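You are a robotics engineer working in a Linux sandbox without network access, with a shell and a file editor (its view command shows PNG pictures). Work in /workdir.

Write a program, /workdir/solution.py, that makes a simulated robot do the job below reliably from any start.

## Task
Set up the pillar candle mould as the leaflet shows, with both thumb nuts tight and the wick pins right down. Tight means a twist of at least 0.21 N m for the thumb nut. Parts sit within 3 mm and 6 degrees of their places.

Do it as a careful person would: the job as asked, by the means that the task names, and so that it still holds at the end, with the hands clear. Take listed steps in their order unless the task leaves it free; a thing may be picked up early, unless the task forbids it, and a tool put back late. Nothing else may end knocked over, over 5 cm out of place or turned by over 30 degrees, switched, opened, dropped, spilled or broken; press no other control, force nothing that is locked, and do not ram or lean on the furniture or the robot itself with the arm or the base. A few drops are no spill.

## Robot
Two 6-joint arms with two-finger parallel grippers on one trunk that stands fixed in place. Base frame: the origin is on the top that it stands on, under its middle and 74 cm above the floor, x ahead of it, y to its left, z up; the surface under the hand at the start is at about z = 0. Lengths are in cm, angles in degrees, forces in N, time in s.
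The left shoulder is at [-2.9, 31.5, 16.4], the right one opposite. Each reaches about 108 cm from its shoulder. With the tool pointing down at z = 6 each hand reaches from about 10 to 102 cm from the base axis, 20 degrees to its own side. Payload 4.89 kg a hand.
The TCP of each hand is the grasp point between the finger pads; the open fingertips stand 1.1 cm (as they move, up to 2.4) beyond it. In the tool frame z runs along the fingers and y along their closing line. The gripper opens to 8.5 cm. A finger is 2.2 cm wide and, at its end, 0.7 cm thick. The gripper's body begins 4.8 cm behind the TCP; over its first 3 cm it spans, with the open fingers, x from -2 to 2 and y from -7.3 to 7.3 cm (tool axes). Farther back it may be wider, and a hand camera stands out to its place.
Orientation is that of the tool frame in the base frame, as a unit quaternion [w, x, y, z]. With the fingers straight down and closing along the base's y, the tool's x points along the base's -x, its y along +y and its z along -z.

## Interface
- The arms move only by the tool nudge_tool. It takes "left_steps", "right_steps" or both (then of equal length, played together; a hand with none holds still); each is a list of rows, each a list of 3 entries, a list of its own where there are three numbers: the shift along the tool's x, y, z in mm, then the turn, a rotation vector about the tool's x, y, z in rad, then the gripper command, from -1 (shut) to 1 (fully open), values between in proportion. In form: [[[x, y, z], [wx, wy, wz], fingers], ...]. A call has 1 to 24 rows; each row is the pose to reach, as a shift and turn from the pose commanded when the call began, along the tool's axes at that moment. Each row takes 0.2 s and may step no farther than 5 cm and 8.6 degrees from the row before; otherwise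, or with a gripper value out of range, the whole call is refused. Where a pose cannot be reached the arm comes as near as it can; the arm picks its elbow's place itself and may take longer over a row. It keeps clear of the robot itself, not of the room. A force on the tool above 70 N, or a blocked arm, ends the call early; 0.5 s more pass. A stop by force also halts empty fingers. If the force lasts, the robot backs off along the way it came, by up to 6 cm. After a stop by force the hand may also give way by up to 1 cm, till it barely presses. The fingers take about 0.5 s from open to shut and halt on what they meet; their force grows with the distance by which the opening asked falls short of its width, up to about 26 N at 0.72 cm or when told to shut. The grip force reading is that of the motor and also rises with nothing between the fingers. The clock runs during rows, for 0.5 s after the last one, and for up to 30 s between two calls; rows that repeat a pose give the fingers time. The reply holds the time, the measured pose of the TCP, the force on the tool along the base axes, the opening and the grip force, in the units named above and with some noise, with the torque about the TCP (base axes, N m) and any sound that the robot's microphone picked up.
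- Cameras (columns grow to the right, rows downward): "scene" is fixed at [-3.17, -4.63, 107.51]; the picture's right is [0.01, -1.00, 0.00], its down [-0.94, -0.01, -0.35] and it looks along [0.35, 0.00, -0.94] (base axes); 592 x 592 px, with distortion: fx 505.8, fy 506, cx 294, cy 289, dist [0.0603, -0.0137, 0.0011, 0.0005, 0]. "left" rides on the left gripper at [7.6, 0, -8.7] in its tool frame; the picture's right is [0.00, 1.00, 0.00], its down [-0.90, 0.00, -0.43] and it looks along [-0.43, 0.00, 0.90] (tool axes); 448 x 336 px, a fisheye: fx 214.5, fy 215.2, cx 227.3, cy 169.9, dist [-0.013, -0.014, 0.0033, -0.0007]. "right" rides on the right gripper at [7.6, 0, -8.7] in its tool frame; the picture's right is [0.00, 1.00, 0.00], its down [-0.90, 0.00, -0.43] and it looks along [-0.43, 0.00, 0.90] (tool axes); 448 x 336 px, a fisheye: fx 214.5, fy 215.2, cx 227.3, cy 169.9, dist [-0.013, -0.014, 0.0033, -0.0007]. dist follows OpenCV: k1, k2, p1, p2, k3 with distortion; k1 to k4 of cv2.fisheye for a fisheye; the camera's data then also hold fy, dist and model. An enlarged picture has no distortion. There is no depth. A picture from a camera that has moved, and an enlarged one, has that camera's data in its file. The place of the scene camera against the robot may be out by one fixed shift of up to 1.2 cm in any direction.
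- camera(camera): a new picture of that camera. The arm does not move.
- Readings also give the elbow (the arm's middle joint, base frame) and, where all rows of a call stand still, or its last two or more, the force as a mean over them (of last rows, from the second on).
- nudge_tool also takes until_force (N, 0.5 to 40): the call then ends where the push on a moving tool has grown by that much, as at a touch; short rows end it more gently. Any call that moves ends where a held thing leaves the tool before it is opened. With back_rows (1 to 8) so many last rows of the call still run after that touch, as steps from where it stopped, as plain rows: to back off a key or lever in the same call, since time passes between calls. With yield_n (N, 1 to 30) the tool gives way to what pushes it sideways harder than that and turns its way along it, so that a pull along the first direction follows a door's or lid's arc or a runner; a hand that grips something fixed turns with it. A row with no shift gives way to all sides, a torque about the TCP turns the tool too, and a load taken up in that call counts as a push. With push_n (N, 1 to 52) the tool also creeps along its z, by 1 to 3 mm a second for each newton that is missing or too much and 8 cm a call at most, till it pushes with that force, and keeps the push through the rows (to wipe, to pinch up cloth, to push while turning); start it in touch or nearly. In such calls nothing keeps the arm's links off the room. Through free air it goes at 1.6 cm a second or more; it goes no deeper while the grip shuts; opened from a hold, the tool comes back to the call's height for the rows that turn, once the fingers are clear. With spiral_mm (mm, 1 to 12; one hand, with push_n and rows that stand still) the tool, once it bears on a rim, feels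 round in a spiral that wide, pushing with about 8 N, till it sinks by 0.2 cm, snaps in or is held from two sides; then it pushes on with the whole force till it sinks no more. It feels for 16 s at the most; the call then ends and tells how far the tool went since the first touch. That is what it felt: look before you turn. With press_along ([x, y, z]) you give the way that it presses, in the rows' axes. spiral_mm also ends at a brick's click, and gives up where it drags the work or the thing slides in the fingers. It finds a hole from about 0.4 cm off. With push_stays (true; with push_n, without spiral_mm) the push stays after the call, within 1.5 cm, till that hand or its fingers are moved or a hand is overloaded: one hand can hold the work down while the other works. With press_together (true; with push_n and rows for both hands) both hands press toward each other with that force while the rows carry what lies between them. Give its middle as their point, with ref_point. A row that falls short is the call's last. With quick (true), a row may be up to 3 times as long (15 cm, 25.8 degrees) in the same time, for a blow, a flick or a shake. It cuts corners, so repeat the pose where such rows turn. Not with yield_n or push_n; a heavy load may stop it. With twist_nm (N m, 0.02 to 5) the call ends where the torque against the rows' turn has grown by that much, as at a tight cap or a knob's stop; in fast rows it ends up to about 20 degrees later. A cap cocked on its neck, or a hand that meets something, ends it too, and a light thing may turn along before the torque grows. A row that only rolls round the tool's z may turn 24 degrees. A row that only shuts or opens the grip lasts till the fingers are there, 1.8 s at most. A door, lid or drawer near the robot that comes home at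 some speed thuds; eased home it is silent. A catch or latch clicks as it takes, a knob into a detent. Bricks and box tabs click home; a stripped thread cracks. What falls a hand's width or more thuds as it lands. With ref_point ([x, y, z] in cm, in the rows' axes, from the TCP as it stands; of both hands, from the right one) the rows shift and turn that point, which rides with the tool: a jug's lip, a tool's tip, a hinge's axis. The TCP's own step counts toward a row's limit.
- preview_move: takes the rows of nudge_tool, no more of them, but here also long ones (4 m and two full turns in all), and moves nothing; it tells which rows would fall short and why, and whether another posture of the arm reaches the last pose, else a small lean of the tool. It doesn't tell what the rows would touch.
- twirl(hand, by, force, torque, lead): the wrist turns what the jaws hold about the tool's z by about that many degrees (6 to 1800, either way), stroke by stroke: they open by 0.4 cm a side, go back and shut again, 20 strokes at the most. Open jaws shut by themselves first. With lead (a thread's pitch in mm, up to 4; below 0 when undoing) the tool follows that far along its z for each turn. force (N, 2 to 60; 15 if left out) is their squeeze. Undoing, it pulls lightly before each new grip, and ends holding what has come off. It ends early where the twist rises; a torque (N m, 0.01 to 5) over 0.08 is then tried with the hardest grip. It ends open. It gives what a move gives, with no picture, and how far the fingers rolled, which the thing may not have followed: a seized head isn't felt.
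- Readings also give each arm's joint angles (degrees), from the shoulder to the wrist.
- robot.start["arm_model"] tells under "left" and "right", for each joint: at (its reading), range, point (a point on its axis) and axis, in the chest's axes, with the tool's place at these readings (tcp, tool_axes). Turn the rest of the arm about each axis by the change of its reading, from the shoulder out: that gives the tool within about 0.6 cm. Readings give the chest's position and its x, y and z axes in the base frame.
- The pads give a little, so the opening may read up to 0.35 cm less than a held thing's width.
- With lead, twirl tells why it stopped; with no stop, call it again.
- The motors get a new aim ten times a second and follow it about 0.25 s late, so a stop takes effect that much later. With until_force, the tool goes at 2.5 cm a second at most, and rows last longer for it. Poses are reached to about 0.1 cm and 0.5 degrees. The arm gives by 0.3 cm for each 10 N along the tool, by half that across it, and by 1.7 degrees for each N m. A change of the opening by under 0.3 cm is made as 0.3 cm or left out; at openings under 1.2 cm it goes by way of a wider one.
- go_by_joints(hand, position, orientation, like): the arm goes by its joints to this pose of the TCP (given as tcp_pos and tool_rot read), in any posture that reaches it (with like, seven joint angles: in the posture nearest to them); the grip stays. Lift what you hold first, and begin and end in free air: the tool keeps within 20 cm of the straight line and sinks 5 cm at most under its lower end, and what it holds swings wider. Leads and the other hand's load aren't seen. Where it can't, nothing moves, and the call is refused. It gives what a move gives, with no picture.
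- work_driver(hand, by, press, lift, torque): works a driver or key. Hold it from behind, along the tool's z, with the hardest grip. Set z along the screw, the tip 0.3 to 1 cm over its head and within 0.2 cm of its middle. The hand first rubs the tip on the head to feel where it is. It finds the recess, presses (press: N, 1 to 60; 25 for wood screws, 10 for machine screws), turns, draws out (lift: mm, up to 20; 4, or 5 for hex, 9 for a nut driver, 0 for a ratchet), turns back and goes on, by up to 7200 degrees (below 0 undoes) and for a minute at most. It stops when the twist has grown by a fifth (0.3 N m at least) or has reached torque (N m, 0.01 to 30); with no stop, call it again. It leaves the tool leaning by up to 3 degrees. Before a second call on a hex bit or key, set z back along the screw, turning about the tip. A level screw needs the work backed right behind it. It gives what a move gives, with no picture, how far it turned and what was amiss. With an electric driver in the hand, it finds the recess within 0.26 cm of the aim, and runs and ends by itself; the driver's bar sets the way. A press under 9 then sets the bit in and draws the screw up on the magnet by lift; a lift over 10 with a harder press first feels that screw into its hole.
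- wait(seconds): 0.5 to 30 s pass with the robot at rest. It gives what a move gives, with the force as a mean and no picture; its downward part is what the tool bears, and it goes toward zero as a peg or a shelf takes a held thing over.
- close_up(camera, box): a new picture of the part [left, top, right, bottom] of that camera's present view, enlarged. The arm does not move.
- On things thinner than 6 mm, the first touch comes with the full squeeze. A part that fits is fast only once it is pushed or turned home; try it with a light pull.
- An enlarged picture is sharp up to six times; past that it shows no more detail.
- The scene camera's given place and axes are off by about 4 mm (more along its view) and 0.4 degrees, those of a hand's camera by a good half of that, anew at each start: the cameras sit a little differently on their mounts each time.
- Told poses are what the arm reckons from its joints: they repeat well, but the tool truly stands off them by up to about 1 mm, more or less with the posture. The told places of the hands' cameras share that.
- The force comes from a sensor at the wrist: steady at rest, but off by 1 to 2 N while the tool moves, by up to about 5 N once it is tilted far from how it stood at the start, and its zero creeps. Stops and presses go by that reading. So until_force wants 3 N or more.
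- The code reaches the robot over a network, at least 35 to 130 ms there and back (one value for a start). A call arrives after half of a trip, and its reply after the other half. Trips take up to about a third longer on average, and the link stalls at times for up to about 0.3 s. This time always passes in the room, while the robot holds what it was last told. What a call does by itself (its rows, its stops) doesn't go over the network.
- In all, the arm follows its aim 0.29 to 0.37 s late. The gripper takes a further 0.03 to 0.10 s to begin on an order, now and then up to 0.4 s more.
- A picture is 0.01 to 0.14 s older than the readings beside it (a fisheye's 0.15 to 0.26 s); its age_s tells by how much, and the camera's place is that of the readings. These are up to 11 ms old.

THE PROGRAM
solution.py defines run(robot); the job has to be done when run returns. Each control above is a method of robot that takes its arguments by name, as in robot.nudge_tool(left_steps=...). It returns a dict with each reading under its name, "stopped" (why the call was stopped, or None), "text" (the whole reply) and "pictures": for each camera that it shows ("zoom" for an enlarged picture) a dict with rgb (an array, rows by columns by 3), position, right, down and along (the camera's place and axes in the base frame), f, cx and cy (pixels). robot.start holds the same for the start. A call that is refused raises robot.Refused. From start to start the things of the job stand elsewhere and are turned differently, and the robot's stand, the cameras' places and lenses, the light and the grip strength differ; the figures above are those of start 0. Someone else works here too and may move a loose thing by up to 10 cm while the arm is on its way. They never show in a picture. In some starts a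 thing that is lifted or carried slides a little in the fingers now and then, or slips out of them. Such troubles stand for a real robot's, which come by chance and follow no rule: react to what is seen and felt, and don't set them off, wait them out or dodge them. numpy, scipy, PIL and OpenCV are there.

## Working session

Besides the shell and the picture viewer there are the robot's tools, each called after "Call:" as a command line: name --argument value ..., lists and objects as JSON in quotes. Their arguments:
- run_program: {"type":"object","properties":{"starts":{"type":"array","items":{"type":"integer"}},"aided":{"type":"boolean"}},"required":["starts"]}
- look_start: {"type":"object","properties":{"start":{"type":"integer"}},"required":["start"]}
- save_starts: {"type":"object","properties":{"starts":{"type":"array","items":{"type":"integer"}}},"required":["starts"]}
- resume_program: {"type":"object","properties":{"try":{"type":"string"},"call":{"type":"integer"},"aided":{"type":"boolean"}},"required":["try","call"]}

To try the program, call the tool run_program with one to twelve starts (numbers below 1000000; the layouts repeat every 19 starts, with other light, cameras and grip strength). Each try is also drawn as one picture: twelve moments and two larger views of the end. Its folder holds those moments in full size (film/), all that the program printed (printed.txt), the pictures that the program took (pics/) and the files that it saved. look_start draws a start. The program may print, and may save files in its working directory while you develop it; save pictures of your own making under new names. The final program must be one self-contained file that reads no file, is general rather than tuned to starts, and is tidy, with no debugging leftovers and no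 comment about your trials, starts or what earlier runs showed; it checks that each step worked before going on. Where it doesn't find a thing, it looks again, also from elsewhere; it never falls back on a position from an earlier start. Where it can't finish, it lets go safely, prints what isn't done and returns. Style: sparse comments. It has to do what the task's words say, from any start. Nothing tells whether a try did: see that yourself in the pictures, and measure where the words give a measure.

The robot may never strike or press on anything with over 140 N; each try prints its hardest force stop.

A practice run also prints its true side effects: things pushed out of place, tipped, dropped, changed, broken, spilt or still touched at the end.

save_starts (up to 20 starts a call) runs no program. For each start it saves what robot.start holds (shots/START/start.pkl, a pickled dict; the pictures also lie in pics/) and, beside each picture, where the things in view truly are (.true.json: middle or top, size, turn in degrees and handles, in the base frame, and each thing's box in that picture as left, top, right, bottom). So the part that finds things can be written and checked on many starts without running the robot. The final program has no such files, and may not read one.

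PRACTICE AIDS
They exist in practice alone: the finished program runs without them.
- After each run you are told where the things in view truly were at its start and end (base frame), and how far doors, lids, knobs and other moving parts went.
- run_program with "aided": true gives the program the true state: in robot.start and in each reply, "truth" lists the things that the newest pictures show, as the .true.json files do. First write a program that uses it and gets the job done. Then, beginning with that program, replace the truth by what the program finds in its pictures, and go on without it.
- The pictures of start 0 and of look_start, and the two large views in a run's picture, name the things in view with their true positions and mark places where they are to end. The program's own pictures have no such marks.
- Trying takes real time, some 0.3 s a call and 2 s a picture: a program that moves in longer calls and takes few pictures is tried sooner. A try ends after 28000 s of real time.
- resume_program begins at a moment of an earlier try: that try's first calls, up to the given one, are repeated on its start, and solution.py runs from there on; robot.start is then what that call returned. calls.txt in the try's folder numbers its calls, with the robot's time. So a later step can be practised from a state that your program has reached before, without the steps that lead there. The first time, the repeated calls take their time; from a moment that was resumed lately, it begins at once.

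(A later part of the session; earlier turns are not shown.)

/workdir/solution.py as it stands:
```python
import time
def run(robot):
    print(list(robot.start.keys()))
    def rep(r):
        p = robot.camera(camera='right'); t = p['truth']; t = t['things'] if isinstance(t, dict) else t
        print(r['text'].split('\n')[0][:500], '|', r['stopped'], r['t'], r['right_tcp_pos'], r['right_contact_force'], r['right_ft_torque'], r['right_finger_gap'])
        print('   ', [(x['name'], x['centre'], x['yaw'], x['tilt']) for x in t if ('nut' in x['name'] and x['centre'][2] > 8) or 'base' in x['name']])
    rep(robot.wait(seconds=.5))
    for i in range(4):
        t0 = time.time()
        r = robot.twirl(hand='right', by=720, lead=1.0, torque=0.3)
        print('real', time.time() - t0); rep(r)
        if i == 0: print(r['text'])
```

```bash
cd /workdir/dev; ls -la . ..; cat build.sh; cat p0_geom.py p1_shapes.py
```

```text
.:
total 160
drwxr-xr-x 2 agent agent 4096 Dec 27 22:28 .
drwxr-xr-x 8 agent agent 4096 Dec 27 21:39 ..
-rwxr-xr-x 1 agent agent  132 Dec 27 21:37 build.sh
-rw-r--r-- 1 agent agent  739 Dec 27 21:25 common.py
-rw-r--r-- 1 agent agent 1387 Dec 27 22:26 d1.py
-rw-r--r-- 1 agent agent  889 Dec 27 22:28 d2.py
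-rw-r--r-- 1 agent agent  898 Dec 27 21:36 dbg.py
-rw-r--r-- 1 agent agent 1047 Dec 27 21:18 m1.py
-rw-r--r-- 1 agent agent 3986 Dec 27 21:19 m2.py
-rw-r--r-- 1 agent agent 1363 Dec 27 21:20 m3.py
-rw-r--r-- 1 agent agent  597 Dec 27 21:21 m4.py
-rw-r--r-- 1 agent agent  126 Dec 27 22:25 mkp.py
-rw-r--r-- 1 agent agent 1689 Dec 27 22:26 p0_geom.py
-rw-r--r-- 1 agent agent 4784 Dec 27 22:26 p1_shapes.py
-rw-r--r-- 1 agent agent 4172 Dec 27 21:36 p2_arm.py
-rw-r--r-- 1 agent agent 9150 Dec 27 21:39 p3_vision.py
-rw-r--r-- 1 agent agent 5524 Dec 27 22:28 p4_parts.py
-rw-r--r-- 1 agent agent 8352 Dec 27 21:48 p5_motion.py
-rw-r--r-- 1 agent agent 6411 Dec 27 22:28 p6_find.py
-rw-r--r-- 1 agent agent 5433 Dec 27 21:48 p7_bench.py
-rw-r--r-- 1 agent agent  938 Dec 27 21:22 t1.py
-rw-r--r-- 1 agent agent  458 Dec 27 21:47 vs.py
-rw-r--r-- 1 agent agent  898 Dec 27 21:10 x1.py
-rw-r--r-- 1 agent agent 1176 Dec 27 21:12 x2.py
-rw-r--r-- 1 agent agent  709 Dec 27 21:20 x3.py
-rw-r--r-- 1 agent agent 1758 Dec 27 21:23 x4.py
-rw-r--r-- 1 agent agent 1354 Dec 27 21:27 x4a.py
-rw-r--r-- 1 agent agent 1283 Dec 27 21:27 x5.py
-rw-r--r-- 1 agent agent 3817 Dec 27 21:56 x6.py
-rw-r--r-- 1 agent agent 3099 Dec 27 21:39 x_aid.py
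-rw-r--r-- 1 agent agent 2329 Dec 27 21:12 x_core.py

..:
total 44
drwxr-xr-x  8 agent agent 4096 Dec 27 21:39 .
drwxr-xr-x 22 root  root  4096 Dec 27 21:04 ..
drwxr-xr-x  2 agent agent 4096 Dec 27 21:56 __pycache__
drwxr-xr-x  2 agent agent 4096 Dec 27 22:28 dev
-rw-r--r--  1 agent agent  672 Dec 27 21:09 mont.py
drwxr-xr-x  2 agent agent 4096 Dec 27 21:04 pics
drwxr-xr-x 24 agent agent 4096 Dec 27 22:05 runs
drwxr-xr-x 21 agent agent 4096 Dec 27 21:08 shots
-rw-r--r--  1 agent agent  731 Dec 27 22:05 solution.py
drwxr-xr-x  3 agent agent 4096 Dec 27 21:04 start0
#!/bin/bash
# build.sh [extra files...]
cd /workdir/dev; cat p[0-9]*.py "$@" > ../solution.py; python3 -m py_compile ../solution.py
from functools import cached_property, lru_cache
from itertools import product

import cv2
import numpy as np
from scipy.spatial import ConvexHull
from scipy.spatial.transform import Rotation

# Lengths are in cm, angles in degrees, poses are 4 x 4 matrices.

X, Y, Z = np.eye(3)
inv = np.linalg.inv
norm = np.linalg.norm


def unit(v):
    v = np.asarray(v, float)
    return v / (norm(v, axis=-1, keepdims=True) + 1e-12)


def pose(at=(0, 0, 0), axes=np.eye(3)):
    T = np.eye(4)
    T[:3, :3], T[:3, 3] = axes, at
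    return T


def shift(x=0.0, y=0.0, z=0.0):
    return pose((x, y, z))


def turn(axis, degrees):
    return pose(axes=cv2.Rodrigues(unit(axis) * np.radians(degrees))[0])


def twist(d):
    """The pose made of a shift d[:3] and a rotation vector d[3:]."""
    return pose(d[:3], cv2.Rodrigues(np.array(d[3:], float))[0])


def untwist(T):
    return np.r_[T[:3, 3], Rotation.from_matrix(T[:3, :3]).as_rotvec()]


def apply(T, points):
    return points @ T[:3, :3].T + T[:3, 3]


def angle(a, b):
    return np.degrees(np.arccos(np.clip(np.dot(unit(a), unit(b)), -1, 1)))


def apart(A, B):
    """Distance and angle between two poses."""
    d = untwist(inv(A) @ B)
    return norm(d[:3]), np.degrees(norm(d[3:]))


def heading(T):
    return np.degrees(np.arctan2(T[1, 0], T[0, 0]))


def about(T, motion):
    """T after a motion given in base axes about T's own origin."""
    return pose(T[:3, 3] + motion[:3, 3], motion[:3, :3] @ T[:3, :3])


def align(a, b):
    """The smallest turn that takes direction a to direction b."""
    axis = np.cross(a, b)
    if norm(axis) < 1e-9:
        axis = np.cross(a, (0.6, 0.48, 0.64))
    return turn(axis, angle(a, b))


# ---------------------------------------------------------------- shapes

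ROUND = 36
SMOOTH, CREASE, HOLLOW = range(3)


def polygon(sides):
    """Outline by half width, with flats facing along y."""
    a = (np.arange(sides) + 0.5) * 2 * np.pi / sides + np.pi / 2
    return lambda r: np.c_[np.cos(a), np.sin(a)] * r / np.cos(np.pi / sides)


def oblong(length, width, corner):
    """Outline of a rounded rectangle by its outward offset."""
    a = np.radians((np.arange(4)[:, None] * 90 + np.linspace(0, 90, 4)).ravel())
    signs = np.repeat([[1, 1], [-1, 1], [-1, -1], [1, -1]], 4, axis=0)
    centres = signs * [length / 2 - corner, width / 2 - corner]
    return lambda r: centres + np.c_[np.cos(a), np.sin(a)] * (corner + r)


class Hull:
    """A convex solid."""

    def __init__(self, points):
        self.points = np.asarray(points, float)
        planes = np.unique(ConvexHull(self.points).equations.round(5), axis=0)
        self.normals, self.offsets = planes[:, :3], planes[:, 3]
        low, high = self.points.min(0), self.points.max(0)
        self.centre, self.half = (low + high) / 2, (high - low) / 2

    def distance(self, points):
        return (points @ self.normals.T + self.offsets).max(axis=-1)

    def at_least(self, points):
        """A quick lower bound of the distance."""
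        return (np.abs(points - self.centre) - self.half).max(axis=-1)

    def hides(self, points, eye, grow):
        a = points @ self.normals.T + self.offsets - grow
        b = eye @ self.normals.T + self.offsets - grow
        t = a / np.where(np.abs(a - b) < 1e-9, 1e-9, a - b)
        enter = np.where(a > b, t, 0).max(axis=1).clip(0, None)
        leave = np.where(a < b, t, 1).min(axis=1).clip(None, 1)
        return enter < leave


def box(x, y, z):
    return Hull([(a, b, c) for a in x for b in y for c in z])


class Shape:
    """Samples along the edges of a thing, and convex solids that fill it."""

    def __init__(self, step):
        self.step = step
        self.rows = np.zeros((0, 14))
        self.hulls = []

    def edge(self, a, b, face1, face2, sort, weight):
        n = max(1, round(norm(b - a) / self.step))
        points = a + (np.arange(n)[:, None] + 0.5) / n * (b - a)
        share = min(1.0, norm(b - a) / n / self.step)
        rest = np.r_[unit(b - a), face1, face2, sort, weight * share]
        self.rows = np.vstack([self.rows, np.c_[points, np.tile(rest, (n, 1))]])

    def loft(self, outline, profile, at=(0, 0), ends=(-Z, Z), solid=True, sides=1.0):
        """Sweep a profile of (radius, height, weight of that edge) round an outline."""
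        rings = [np.c_[outline(r) + at, np.full(len(outline(r)), z)] for r, z, _ in profile]
        along = np.roll(rings[0], -1, axis=0) - rings[0]
        faces = [unit(np.cross(along, b - a)) for a, b in zip(rings, rings[1:])]
        caps = [np.tile(e, (len(along), 1)) for e in ends]
        beside = [caps[0], *faces, caps[1]]
        count = len(along)
        for i, ring in enumerate(rings):
            for k in range(count if profile[i][2] else 0):
                a, b = beside[i][k], beside[i + 1][k]
                sort = HOLLOW if np.cross(a, b) @ along[k] > 1e-6 else CREASE
                self.edge(ring[k], ring[(k + 1) % count], a, b, sort, profile[i][2])
        for i, face in enumerate(faces):
            upright = abs(face[0, 2]) < 0.3 and profile[i + 1][1] - profile[i][1] > 0.3
            for k in range(count if upright and sides else 0):
                self.edge(rings[i][k], rings[i + 1][k], face[k - 1], face[k],
                          CREASE if count <= 6 else SMOOTH, sides)
        if solid:
            self.hulls.append(Hull(np.vstack(rings)))
        return self

    def hole(self, outline, radius, height, at=(0, 0), up=1, weight=1.0):
        return self.loft(outline, [(radius, height, weight)], at, (up * Z, up * Z), solid=False)

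    @cached_property
    def sparse(self):
        """A few of the samples."""
        rows = self.rows[np.random.default_rng(0).permutation(len(self.rows))]
        smooth = rows[:, 12] == SMOOTH
        share = min(1, 200 / (~smooth).sum())
        return np.vstack([part[:int(share * len(part))] for part in (rows[smooth], rows[~smooth])])

    def seen(self, eye, rows=None):
        """The edge samples that an eye at this place (in the shape's frame) sees."""
        rows = self.rows if rows is None else rows
        to_eye = eye - rows[:, :3]
        front1 = (rows[:, 6:9] * to_eye).sum(1) > 0
        front2 = (rows[:, 9:12] * to_eye).sum(1) > 0
        shows = [front1 != front2, front1 | front2, front1 & front2]
        rows = rows[np.choose(rows[:, 12].astype(int), shows)]
        for hull in self.hulls:
            rows = rows[~hull.hides(rows[:, :3], eye, -0.02)]
        return rows
```

```bash
cd /workdir/dev; cat p2_arm.py p3_vision.py
```

```text
# ---------------------------------------------------------------- arms

DOWN = pose(axes=np.diag([-1.0, 1.0, -1.0]))
UPPER_ARM, FOREARM, WRIST_OFFSET, WRIST, HAND = 42.5, 39.2, 13.4, 10.0, 24.2
OPEN = 8.5


def upright(at, yaw=0.0, pitch=0.0):
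    """A tool pose with the fingers down; at yaw 0 the camera looks along x."""
    return pose(at) @ turn(Z, yaw) @ DOWN @ turn(Y, pitch)


def tip(gap):
    """How far the fingertips stand beyond the TCP."""
    return np.sqrt(5.7 ** 2 - (gap / 2 - 0.6) ** 2) - 3.28


@lru_cache(maxsize=None)
def hand(gap):
    """Boxes round the hand in the tool frame; the camera's come last."""
    t, h = tip(gap), gap / 2
    fingers = [box((-x, x), (s * y0, s * y1), z) for s in (-1, 1) for x, y0, y1, z in [
        (1.1, h, h + 0.7, (t - 3.8, t)),
        (0.8, h + 0.7, h + 1.3, (t - 3.8, t - 0.65)),
        (1.4, h + 0.2, h + 3.3, (t - 5.8, t - 3.8)),
        (1.9, h + 0.2, 5.3 + h / 2, (-4.8, -3.0))]]
    return fingers + [box((-2, 2), (-7.3, 7.3), (-10, -4.8)),
                      box((-3.8, 3.8), (-3.8, 3.8), (-17, -10)),
                      box((-5.3, -3), (-2, 2), (-12, -8.2)),
                      box((3, 8), (-1.3, 1.3), (-14, -11)),
                      box((6.4, 9.9), (-1.5, 1.5), (-11.8, -8.4))]


class Linkage:
    """Kinematics of one arm in its elbow-up, wrist-down posture."""

    def __init__(self, start, side):
        model = start["arm_model"][side]
        self.shoulder = np.add(model["point"][0], start["chest position"])
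        self.sign = 1 if side == "left" else -1
        self.limits = np.delete(model["range"], 2, axis=0) + [4, -4]

    def frame(self, j1):
        a = np.radians(-self.sign * j1)
        return np.array([np.cos(a), np.sin(a), 0]), np.array([-np.sin(a), np.cos(a), 0])

    def joints(self, T):
        """The joint angles for this tool pose, or None."""
        z = T[:3, 2]
        w = T[:3, 3] - HAND * z - self.shoulder
        if np.hypot(w[0], w[1]) < WRIST_OFFSET + 3:
            return None
        along = np.sqrt(w[0] ** 2 + w[1] ** 2 - WRIST_OFFSET ** 2)
        j1 = -np.degrees(self.sign * np.arctan2(w[1], w[0]) + np.arctan2(WRIST_OFFSET, along))
        e, n = self.frame(j1)
        if abs(z @ n) > 0.93:
            return None
        axis = unit(np.cross(z, n))
        a, b = along - WRIST * (axis @ e), w[2] - WRIST * axis[2]
        bend = (a * a + b * b - UPPER_ARM ** 2 - FOREARM ** 2) / (2 * UPPER_ARM * FOREARM)
        if abs(bend) > 0.97:
            return None
        j3 = np.arccos(bend)
        j2 = np.arctan2(a, b) - np.arctan2(FOREARM * np.sin(j3), UPPER_ARM + FOREARM * bend)
        j4 = j2 + j3 - np.arctan2(-axis[2], axis @ e)
        j5 = np.pi / 2 + self.sign * np.arcsin(z @ n)
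        j6 = np.arctan2(self.sign * np.cross(axis, T[:3, 0]) @ z, -axis @ T[:3, 0])
        q = np.r_[j1, np.degrees([j2, j3, j4, j5, j6])]
        return q if ((q > self.limits[:, 0]) & (q < self.limits[:, 1])).all() else None

    def chain(self, q):
        """The tool pose, and the links as (start, end, radius), at these joint angles."""
        e, n = self.frame(q[0])
        side = -self.sign * n
        j2, j23, a, j5, j6 = np.radians([q[1], q[1] + q[2], q[1] + q[2] - q[3], q[4] - 90, q[5]])
        elbow = self.shoulder + UPPER_ARM * (np.sin(j2) * e + np.cos(j2) * Z)
        wrist = elbow + FOREARM * (np.sin(j23) * e + np.cos(j23) * Z)
        axis = np.cos(a) * e - np.sin(a) * Z
        centre = wrist + WRIST_OFFSET * side + WRIST * axis
        z = np.cos(j5) * np.cross(n, axis) + self.sign * np.sin(j5) * n
        x = -np.cos(j6) * axis + self.sign * np.sin(j6) * np.cross(z, axis)
        links = [(self.shoulder * [1, 1, 0], self.shoulder, 7.0),
                 (self.shoulder, self.shoulder + 14 * side, 8.6),
                 (self.shoulder + 13.8 * side, elbow + 13.8 * side, 6.0),
                 (elbow + 16 * side, elbow, 6.5),
                 (elbow, wrist, 5.0),
                 (wrist - 2 * side, wrist + 15 * side, 4.8),
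                 (centre - 12 * axis, centre, 4.8),
                 (centre - 2 * z, centre + 7 * z, 4.5)]
        return pose(centre + HAND * z, np.c_[x, np.cross(z, x), z]), links


# ---------------------------------------------------------------- pictures

class View:
    """A picture, its camera, and the solids (pose, hull) known to block its sight."""

    def __init__(self, picture, mount, blinds=()):
        self.picture, self.mount, self.blinds = picture, mount, list(blinds)
        axes = np.c_[picture["right"], picture["down"], picture["along"]]
        self.told = pose(picture["position"], Rotation.from_matrix(axes).as_matrix())
        self.rgb = np.asarray(picture["rgb"])
        self.f = picture["f"]
        self.tone = np.log(cv2.GaussianBlur(self.rgb.astype(np.float32), (0, 0), 0.8) + 25)

    @property
    def camera(self):
        return self.told @ self.mount

    def lens(self, q):
        return lens(self.picture, q)

    def project(self, points):
        return self.lens(apply(inv(self.camera), points))

    def inside(self, uv, margin=4):
        h, w = self.rgb.shape[:2]
        return ((uv > margin) & (uv < [w - 1 - margin, h - 1 - margin])).all(axis=-1)

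    def clear(self, points, blinds=()):
        """Which of these points are in the picture with nothing known in front."""
        ok = self.inside(self.project(points))
        for T, hull in [*self.blinds, *blinds]:
            if ok.any():
                back = inv(T)
                ok[ok] = ~hull.hides(apply(back, points[ok]), apply(back, self.camera[:3, 3]), 0.04)
        return ok

    def edges(self, uv, normal, reach, keep=6):
        """Offsets and strengths of the best edges along each normal."""
        s = np.arange(-reach - 2, reach + 3, dtype=np.float32)
        lines = []
        for side in (-2.0, 0.0, 2.0):
            at = uv + side * normal[:, ::-1] * [1, -1]
            grid = (at[:, None] + s[None, :, None] * normal[:, None]).astype(np.float32)
            lines.append(cv2.remap(self.tone, grid, None, cv2.INTER_LINEAR,
                                   borderMode=cv2.BORDER_REPLICATE))
        mean = sum(lines) / 3
        g = norm(mean[:, 2:] - mean[:, :-2], axis=2) / 2
        cross = norm(lines[2] - lines[0], axis=2)[:, 2:-2] / 4
        a, b, c = g[:, :-2], g[:, 1:-1], g[:, 2:]
        sharp = np.clip(b - 1.5 * cross, 0, None)
        strength = np.where((b > a) & (b >= c), sharp ** 2 / (sharp ** 2 + EDGE ** 2), 0)
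        offset = s[2:-2] + np.clip(0.5 * (a - c) / (a - 2 * b + c - 1e-9), -0.5, 0.5)
        best = np.argsort(-strength, axis=1)[:, :keep]
        return np.take_along_axis(offset, best, 1), np.take_along_axis(strength, best, 1)


EDGE = 0.025


def lens(picture, q):
    """Pixels of points given in the camera's frame."""
    if picture.get("model") == "fisheye":
        r = np.hypot(q[..., 0], q[..., 1]) + 1e-9
        t = np.arctan2(r, q[..., 2]).clip(0, 1.5)
        k = picture["dist"]
        scale = t * (1 + k[0] * t ** 2 + k[1] * t ** 4 + k[2] * t ** 6 + k[3] * t ** 8) / r
    else:
        scale = 1 / np.maximum(q[..., 2], 1e-3)
    focal = [picture["f"], picture.get("fy", picture["f"])]
    return q[..., :2] * scale[..., None] * focal + [picture["cx"], picture["cy"]]


def stitch(tiles, f=520.0):
    """One wide picture from enlarged ones that were taken from the same place."""
    spans = np.array([[-t["cx"], -t["cy"], t["rgb"].shape[1] - t["cx"], t["rgb"].shape[0] - t["cy"]]
                      for t in tiles]) / np.array([[t["f"]] for t in tiles])
    low, high = spans[:, :2].min(0).clip(-1.15), spans[:, 2:].max(0).clip(None, 1.15)
    size = tuple(int(n) for n in (high - low) * f)
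    cx, cy = -low * f
    total, cover = np.zeros((size[1], size[0], 3), np.float32), np.zeros(size[::-1], np.float32)
    for t in tiles:
        k = f / t["f"]
        M = np.array([[k, 0, cx - k * t["cx"]], [0, k, cy - k * t["cy"]]])
        ramps = [np.minimum(np.arange(n), np.arange(n)[::-1]).clip(0, 40) for n in t["rgb"].shape[:2]]
        weight = cv2.warpAffine(np.outer(*ramps).astype(np.float32), M, size)
        total += weight[..., None] * cv2.warpAffine(np.asarray(t["rgb"], np.float32), M, size,
                                                    borderMode=cv2.BORDER_REPLICATE)
        cover += weight
    rgb = (total / (cover[..., None] + 1e-6)).round().astype(np.uint8)
    return dict(tiles[len(tiles) // 2], rgb=rgb, f=f, cx=cx, cy=cy, valid=cover > 0)


def trace(shape, T, view, reach, blinds=()):
    """Look for the edges of a shape at pose T: per sample, how its pixel moves across the edge
    with the shape's pose and with the camera's mount, and the edges that lie near."""
    camera = view.camera
    rows = shape.seen(apply(inv(T), camera[:3, 3]))
    rows = rows[view.clear(apply(T, rows[:, :3]), blinds)]
    if len(rows) < 4:
        return None
    world = apply(T, rows[:, :3])
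    q = apply(inv(camera), world)
    uv = view.lens(q)
    slope = np.stack([(view.lens(q + 0.01 * e) - uv) / 0.01 for e in (X, Y, Z)], axis=2)
    tangent = np.einsum("nij,nj->ni", slope, rows[:, 3:6] @ (camera[:3, :3].T @ T[:3, :3]).T)
    scale = view.f / norm(q, axis=1)
    normal = unit(tangent[:, ::-1] * [1, -1])
    pull = np.einsum("ni,nij->nj", normal, slope)
    outward = pull @ camera[:3, :3].T
    pixels = int(np.clip(reach * np.median(scale), 3, 45))
    offset, strength = view.edges(uv, normal, pixels)
    return dict(rows=rows, uv=uv, normal=normal, offset=offset, strength=strength, pixels=pixels,
                weight=rows[:, 13] * np.minimum(1, norm(tangent, axis=1) / scale),
                by_pose=np.c_[outward, np.cross(world - T[:3, 3], outward)],
                by_mount=-np.c_[pull, np.cross(q, pull)])


def agreement(miss, strength, width=1.2):
    return (strength * np.exp(-0.5 * (miss / width) ** 2)).max(axis=-1)


def settle(J, traces, spread, moved, chains=24):
    """The step that best lays the samples on edges, under a prior of this spread.
    Several chains start from different guesses, as parallel edges give false optima."""
    offset, strength, weight = stack(traces, "offset", "strength", "weight")
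    width, lean = np.mean([t["pixels"] for t in traces]), moved / spread
    J = (J * spread).astype(np.float32)
    offset, strength = offset.astype(np.float32), strength.astype(np.float32)
    d = np.random.default_rng(0).normal(size=(chains, len(spread))) * width / 1.5
    d /= np.maximum(np.sqrt((J ** 2).mean(0)), width / 1.5) * np.sqrt(len(spread) / 3)
    d[:2] = 0
    first = np.full(chains, max(1.5, width / 4))
    first[0] = max(1.5, width / 2)
    trust = 60 / max(weight.sum(), 60)
    for k in np.linspace(1, 0, 12):
        sigma = (first ** k * 0.9 ** (1 - k)).astype(np.float32)[:, None, None]
        miss = offset - (d.astype(np.float32) @ J.T)[:, :, None]
        near = strength * np.exp(-0.5 * (miss / sigma) ** 2)
        near /= near.sum(2, keepdims=True) + 0.1
        w = near.sum(2) * weight * trust / sigma[:, 0] ** 2
        b = ((near * offset).sum(2) * weight * trust / sigma[:, 0] ** 2) @ J - lean
        A = (w[:, None] * J.T) @ J + np.eye(len(spread))
        d = np.linalg.solve(A, b[:, :, None])[:, :, 0]
    gain = agreement(offset - (d @ J.T)[:, :, None], strength) @ weight * trust
    return d[np.argmax(gain - 0.25 * ((d + lean) ** 2).sum(1))] * spread


def stack(traces, *keys):
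    return [np.concatenate([t[k] for t in traces]) for k in keys]


def fit(shape, T, views, spread, reaches=(0.6, 0.25, 0.1), blinds=(), axes=np.eye(3)):
    """Fit a shape's pose to the edges in these views. spread is the doubt of the guess T:
    three shifts and three turns along the given axes. Gives the pose and a score."""
    spread = np.maximum(np.r_[spread[:3], np.radians(spread[3:])], 1e-5)
    frame, moved = np.kron(np.eye(2), axes), np.zeros(6)
    for reach in reaches:
        traces = [t for t in (trace(shape, T, v, reach, blinds) for v in views) if t]
        if not traces:
            return T, 0.0
        d = settle(stack(traces, "by_pose")[0] @ frame, traces, spread, moved)
        T, moved = about(T, twist(frame @ d)), moved + d
    return T, score(shape, T, views, blinds)


def fit_mount(shape, T, views, blinds):
    """Fit a shape that stands on the table together with the mount that these views share."""
    spread = np.r_[0.5, 0.5, 0.03, np.radians([0.1, 0.1, 1.5]), 0.3, 0.3, 0.3, np.radians([0.3] * 3)]
    mount, moved = views[0].mount, np.zeros(12)
    for reach in (0.8, 0.5, 0.25, 0.1, 0.1):
        traces = [t for t in (trace(shape, T, v, reach, blinds) for v in views) if t]
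        if not traces:
            break
        d = settle(np.hstack(stack(traces, "by_pose", "by_mount")), traces, spread, moved)
        T, mount, moved = about(T, twist(d[:6])), mount @ twist(d[6:]), moved + d
        for view in views:
            view.mount = mount
    return T, mount, min(score(shape, T, [v], blinds) for v in views)


def score(shape, T, views, blinds=()):
    """The share of the shape's visible edges that the pictures bear out."""
    traces = [t for t in (trace(shape, T, v, 0, blinds) for v in views) if t]
    if not traces:
        return 0.0
    offset, strength, weight = stack(traces, "offset", "strength", "weight")
    return float(agreement(offset, strength) @ weight / (weight.sum() + 3))
```

```bash
cd /workdir/dev; cat p4_parts.py p5_motion.py
```

```text
# ---------------------------------------------------------------- the things

CIRCLE = polygon(ROUND)
MOULDS = [("round", ROUND, 2.5, 6.6), ("hexagonal", 6, 2.3, 0.0), ("square", 4, 2.2, -6.6)]
COLOURS = {"round": (214, 15, 0.42), "hexagonal": (25, 8, 0.52), "square": (127, 28, 0.27)}
STUDS = (-11.6, 11.6)
BOARD, PLATE, RECESS, FLANGE, TUBE, BAR, NUT, PIN, STUD = 1.4, 1.6, 0.4, 0.5, 8.5, 0.8, 1.6, 11.2, 12.4
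RIM = PLATE - RECESS + FLANGE + TUBE


class Thing:
    """A thing of known shape. Its origin is the middle of its foot, and z its upright axis."""

    def __init__(self, name, shape, fold, margin=0.25, more=(), width=None, low=None, flips=False,
                 tilts=(), floors=(0, BOARD), colour=None, flat=False):
        self.name, self.shape, self.fold, self.flips = name, shape, fold, flips
        self.solids = [(h, margin) for h in shape.hulls] + list(more)      # with the room to leave
        self.bounds = Hull(np.vstack([h.points for h, _ in self.solids]))
        self.width = width      # across the grip
        self.low = low          # the height on it that the fingertips come down to
        self.tilts = tilts      # how it may lie when it doesn't stand
        self.floors = floors    # heights that it may rest on
        self.colour = colour    # hue, its tolerance, least saturation
        self.flat = flat        # other things may lie on it
        self.twins = [turn(Z, 360 * k / fold) for k in range(fold)]
        if flips:
            self.twins += [shift(z=2 * self.bounds.centre[2]) @ turn(Y, 180) @ S for S in self.twins]
        self.pose = None
        self.last = None        # where it was last known to be
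        self.seat = None        # its pose on the base, once it is there

    @property
    def middle(self):
        return apply(self.pose, self.bounds.centre)

    def twin(self, T, like):
        """Of the poses that look the same as T, the one that is turned most like the other."""
        return max((T @ S for S in self.twins), key=lambda P: np.trace(P[:3, :3].T @ like[:3, :3]))

    def alike(self, A, B, distance, degrees):
        """Whether two poses of it are the same within these bounds."""
        off = norm(apply(A, self.bounds.centre) - apply(B, self.bounds.centre))
        return off < distance and apart(self.twin(A, B), B)[1] < degrees + 5 * (self.fold == ROUND)


def make_base():
    outline = oblong(26.86, 8.88, 0.7)
    shape = Shape(0.3).loft(outline, [(0.07, 0, 0.5), (0.07, PLATE - 0.07, 0.5), (0, PLATE, 1)])
    plate = shape.hulls.pop()
    for _, sides, r, x in MOULDS:
        profile = [(r + 0.145, PLATE, 1), (r + 0.045, PLATE - 0.1, 1), (r + 0.045, PLATE - RECESS, 1)]
        shape.loft(polygon(sides), profile, (x, 0), (Z, Z), solid=False)
    for x in STUDS:
        shape.loft(CIRCLE, [(0.28, PLATE + 0.6, 0), (0.28, STUD - 0.3, 0), (0.2, STUD, 1)], (x, 0))
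    return Thing("mould base", shape, 1, 0.3, [(plate, 0.05)], floors=[0], flat=True)


def make_seal(name, sides, r):
    outline = polygon(sides)
    shape = Shape(0.15).loft(outline, [(r, 0, 0.5), (r, 0.42, 1)])
    shape.loft(outline, [(r - 0.24, 0.42, 0.5), (r - 0.24, 1.44, 1), (r - 0.44, 1.76, 1)], ends=(Z, Z))
    shape.hole(CIRCLE, 0.7, 1.76)
    return Thing(name + " seal", shape, sides, width=2 * r - 0.48, low=0.65,
                 tilts=(24, 180), colour=COLOURS[name])


def make_tube(name, sides, r):
    outline = polygon(sides)
    shape = Shape(0.21).loft(outline, [(r, 0, 1), (r, TUBE, 1)], sides=0.5)
    shape.hole(outline, r - 0.17, TUBE).hole(outline, r - 0.17, 0, up=-1)
    return Thing(name + " tube", shape, sides, width=2 * r, low=5.4, flips=True, tilts=[90])


def make_bar():
    shape = Shape(0.2).loft(oblong(25.6, 2.0, 0.4), [(0, 0, 0.7), (0, BAR - 0.08, 0.7), (-0.08, BAR, 1)])
    for x, wide, narrow in [(x, 0.5, 0.36) for x in STUDS] + [(m[3], 0.34, 0.2) for m in MOULDS]:
        shape.loft(CIRCLE, [(wide, BAR, 3), (narrow, BAR - 0.14, 0)], (x, 0), (Z, Z), solid=False)
    return Thing("clamp bar", shape, 2, 0.1, width=2.0, low=0.12, flips=True,
                 tilts=[90], floors=(0, BOARD, 2.6))


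def make_nut():
    shape = Shape(0.1).loft(CIRCLE, [(0.8, 0, 0.5), (0.8, 0.55, 0)], sides=0)
    shape.loft(polygon(12), [(1.355, 0.55, 1), (1.355, NUT - 0.08, 1), (1.275, NUT, 1)])
    return Thing("thumb nut", shape.hole(CIRCLE, 0.375, NUT), 12, width=2.71, low=0.45,
                 tilts=(45, 90, 180), colour=(46, 11, 0.42))


def make_pin():
    shape = Shape(0.1).loft(CIRCLE, [(0.15, 0, 0), (0.15, 9.43, 0)], sides=0.5)
    shape.loft(CIRCLE, [(0.7, 9.43, 1), (0.7, 10.97, 1), (0.51, PIN, 1)])
    return Thing("wick pin", shape, ROUND, width=1.4, low=9.75,
                 tilts=[87], floors=(0, 1.5), colour=(1, 11, 0.42))


def make_board():
    shape = Shape(1.0).loft(oblong(28, 24, 1.2), [(0, 0, 0.5), (0, BOARD, 1)])
    return Thing("board", shape, 2, 0.06, floors=[0], flat=True)


RACK = [(box((-7, 11), (-9, -5.8), (0, 4.9)), 0.15)] + [(box((x - 0.6, x + 0.6), (5.4, 10.6), (0, 2.55)), 0.1)
                                                        for x in (-9, 9)]


def make_leaflet():
    shape = Shape(1.0).loft(lambda x: np.array([[x, -21], [9.65, -21], [9.65, 21], [x, 21]]),
                            [(-9.65, 0, 1), (4.3, 26.5, 1)])
    return Thing("leaflet", shape, 1, 0.8, floors=[0])


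def make_basket():
    shape = Shape(1.0).loft(oblong(22, 29, 1.5), [(0, 0, 0.5), (0, 9, 1)])
    return Thing("basket", shape, 2, 0.6, [(box((-9, 9), (-12, 12), (9, 13)), 0.6)], floors=[0])


# ---------------------------------------------------------------- moving

class Mishap(Exception):
    """A step went wrong in a way that another attempt may mend."""


PICTURE = (448, 336)
BALL = unit([p for p in product((-1, 0, 1), repeat=3) if any(p)]) * 1.08
FIXTURES = [(np.eye(4), box((-50, 150), (-150, 150), (-10, 0)), 0.06),      # table
            (np.eye(4), box((70, 80), (-150, 150), (0, 150)), 1.0),         # wall
            (np.eye(4), box((-5, 9), (-5, 5), (0, 25)), 1.0),               # camera pole
            (np.eye(4), box((-3, 3), (-3, 3), (0, 150)), 1.0)]


def between(A, B, step=1.0):
    """Poses along the straight way from A to B, without A."""
    distance, degrees = apart(A, B)
    d = untwist(inv(A) @ B)
    count = int(max(distance, degrees / 3) / step) + 1
    return [A @ twist(d * k / count) for k in range(1, count + 1)]


def beads(links):
    """Balls (centre, radius) that cover these links."""
    return np.vstack([np.c_[np.linspace(a, b, round(norm(b - a) / 4) + 2),
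                            np.full(round(norm(b - a) / 4) + 2, r)] for a, b, r in links])


def separation(hull, frames, halves):
    """A lower bound of the distance from a hull to each box (frame, half sizes)."""
    axes, centres = frames[:, :3, :3], frames[:, :3, 3]
    reach = (np.abs(hull.normals @ axes) * halves[:, None]).sum(2)
    local = (hull.points - centres[:, None]) @ axes
    return np.maximum((centres @ hull.normals.T + hull.offsets - reach).max(1),
                      (np.maximum(local.min(1), -local.max(1)) - halves).max(1))


class Arm:
    def __init__(self, robot, side):
        self.robot, self.side = robot, side
        self.linkage = Linkage(robot.start, side)
        self.mount = np.eye(4)      # the hand camera's true pose in its told one
        self.lens = robot.start["pictures"][side]
        self.eye = inv(self.read(robot.start).tool) @ View(self.lens, self.mount).told
        self.opening = OPEN
        self.load = None            # the thing that is held
        self.grip = None            # its pose in the tool frame

    def read(self, reply):
        w, *v = reply[self.side + "_tool_rot"]
        self.tool = pose(reply[self.side + "_tcp_pos"], Rotation.from_quat([*v, w]).as_matrix())
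        self.q = np.delete(reply[self.side + "_joint angles"], 2)
        self.gap = reply[self.side + "_finger_gap"]
        self.force = np.array(reply[self.side + "_contact_force"])
        self.stopped, self.text = reply["stopped"], reply["text"]
        return self

    def hand(self, gap=None):
        return hand(round(float(np.clip(self.gap if gap is None else gap, 0, OPEN)), 1))

    def solids(self):
        links = self.linkage.chain(self.q)[1]
        return ([(np.eye(4), Hull(np.vstack([a + r * BALL, b + r * BALL])), 2.0) for a, b, r in links]
                + [(self.tool, h, 2.0) for h in self.hand()])

    def clearance(self, path, solids, gap=None, load=None, extra=0.0):
        """The least room that the arm, with a load (thing, grip), has along these tool poses.
        It counts in each solid's margins beyond the one that is needed: below zero is too near."""
        joints = [self.linkage.joints(T) for T in path]
        if any(q is None for q in joints):
            return -np.inf
        pieces = [(np.eye(4), h) for h in self.hand(gap)] + ([(load[1], load[0].bounds)] if load else [])
        frames = np.array(path)[:, None] @ np.array([T @ pose(h.centre) for T, h in pieces])
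        halves = np.array([h.half for _, h in pieces])
        least, balls = 3.0, []
        for q, boxes in zip(joints[::-2], frames[::-2]):
            links = self.linkage.chain(q)[1]
            own = beads([links[0], (*links[1][:2], 6.5), links[2], links[4]])
            local = (own[:, :3] - boxes[:, None, :3, 3]) @ boxes[:, :3, :3]
            room = norm(np.maximum(np.abs(local) - halves[:, None], 0), axis=2) - own[:, 3]
            least = min(least, room.min() / 1.5 - 1)
            balls.append(beads(links[1:]))
        balls = np.vstack(balls)
        frames, halves = frames.reshape(-1, 4, 4), np.tile(halves, (len(path), 1))
        for T, hull, margin in solids:
            back = inv(T)
            points = apply(back, balls[:, :3])
            near = hull.at_least(points) - balls[:, 3] < 3
            if near.any():
                room = (hull.distance(points[near]) - balls[near, 3]).min()
                least = min(least, room / max(margin, 0.6) - 1)
            near = hull.at_least(apply(back, frames[:, :3, 3])) - norm(halves, axis=1) < 4 * margin + extra
            if near.any():
                room = separation(hull, back @ frames[near], halves[near]).min()
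                least = min(least, (room - extra) / margin - 1)
        return least

    def swing(self, A, B):
        """Poses on a straight line from A to B, turned as the joints would turn them."""
        a, b = self.linkage.joints(A), self.linkage.joints(B)
        if a is None or b is None or apart(A, B)[1] < 30 and abs(a[5] - b[5]) < 170:
            return between(A, B)
        count = int(max(apart(A, B)[0], np.abs(a - b).max() / 2)) + 1
        return [pose(A[:3, 3] + k * (B[:3, 3] - A[:3, 3]), self.linkage.chain(a + k * (b - a))[0][:3, :3])
                for k in np.arange(1, count + 1) / count]

    def play(self, rows, **options):
        """Send the tool through these poses, one to a row."""
        fingers = float(np.clip(2 * self.opening / OPEN - 1, -1, 1))
        for i in range(0, len(rows), 24):
            steps = [untwist(inv(self.tool) @ T) for T in rows[i:i + 24]]
            steps = [[(d[:3] * 10).tolist(), d[3:].tolist(), fingers] for d in steps]
            self.read(self.robot.nudge_tool(**{self.side + "_steps": steps}, **options))
            if self.stopped:
                break
        return self.stopped

    def follow(self, path, pace=3.5):
        """Go along a fine path, starting and ending gently."""
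        rows, last, stride = [], self.tool, 1.0
        for i, T in enumerate(path):
            ahead = apart(last, path[i + 1]) if i + 1 < len(path) else (np.inf, 0)
            if max(ahead[0], ahead[1] / 2) > min(stride, pace, 1 + 0.5 * (len(path) - i)):
                rows.append(T)
                last, stride = T, stride + 1.0
        if self.play(rows):
            raise Mishap(f"the {self.side} arm {self.stopped}")

    def go(self, T, pace=3.5):
        self.follow(between(self.tool, T), pace)

    def feel(self, T, force=6.0, step=0.25):
        """Go slowly toward T; tells whether something was touched."""
        return bool(self.play(between(self.tool, T, step), until_force=force))

    def press(self, direction, force, rows=6, **options):
        along = (self.tool[:3, :3].T @ direction).tolist()
        self.play([self.tool] * rows, push_n=force, press_along=along, **options)

    def fingers(self, opening):
        self.opening = min(opening, OPEN)
        self.play([self.tool] * 2)

    def rest(self):
        self.read(self.robot.wait(seconds=0.5))

    def tiles(self, low, high, size):
        """One view of this part of the picture, made of enlarged squares."""
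        spots = [np.linspace(a, b - size, int(np.ceil((b - a - size) / (0.86 * size))) + 1) if b - a > size
                 else [np.clip((a + b - size) / 2, 0, n - size)] for a, b, n in zip(low, high, PICTURE)]
        boxes = [[int(x), int(y), int(x) + size, int(y) + size] for y in spots[1] for x in spots[0]]
        zooms = [self.robot.close_up(camera=self.side, box=b)["pictures"]["zoom"] for b in boxes]
        return View(stitch(zooms) if len(zooms) > 1 else zooms[0], self.mount,
                    [(self.tool, h) for h in self.hand()[:-2]])

    def panorama(self):
        self.rest()
        return self.tiles((10, 0), (438, 290), 160)

    def look(self, thing, T, border=0.8):
        """An enlarged view of a thing that is expected at pose T."""
        corners = thing.bounds.centre + (thing.bounds.half + border) * list(product((-1, 1), repeat=3))
        points = np.vstack([np.linspace(a, b, 5) for a, b in product(corners, corners)])
        uv = lens(self.lens, apply(inv(self.tool @ self.eye @ self.mount) @ T, points))
        low, high = [end.clip((20, 0), (428, 290)) for end in (uv.min(0), uv.max(0))]
        return self.tiles(low, high, int(np.clip(max(high - low) + 1, 80, 170)))
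```

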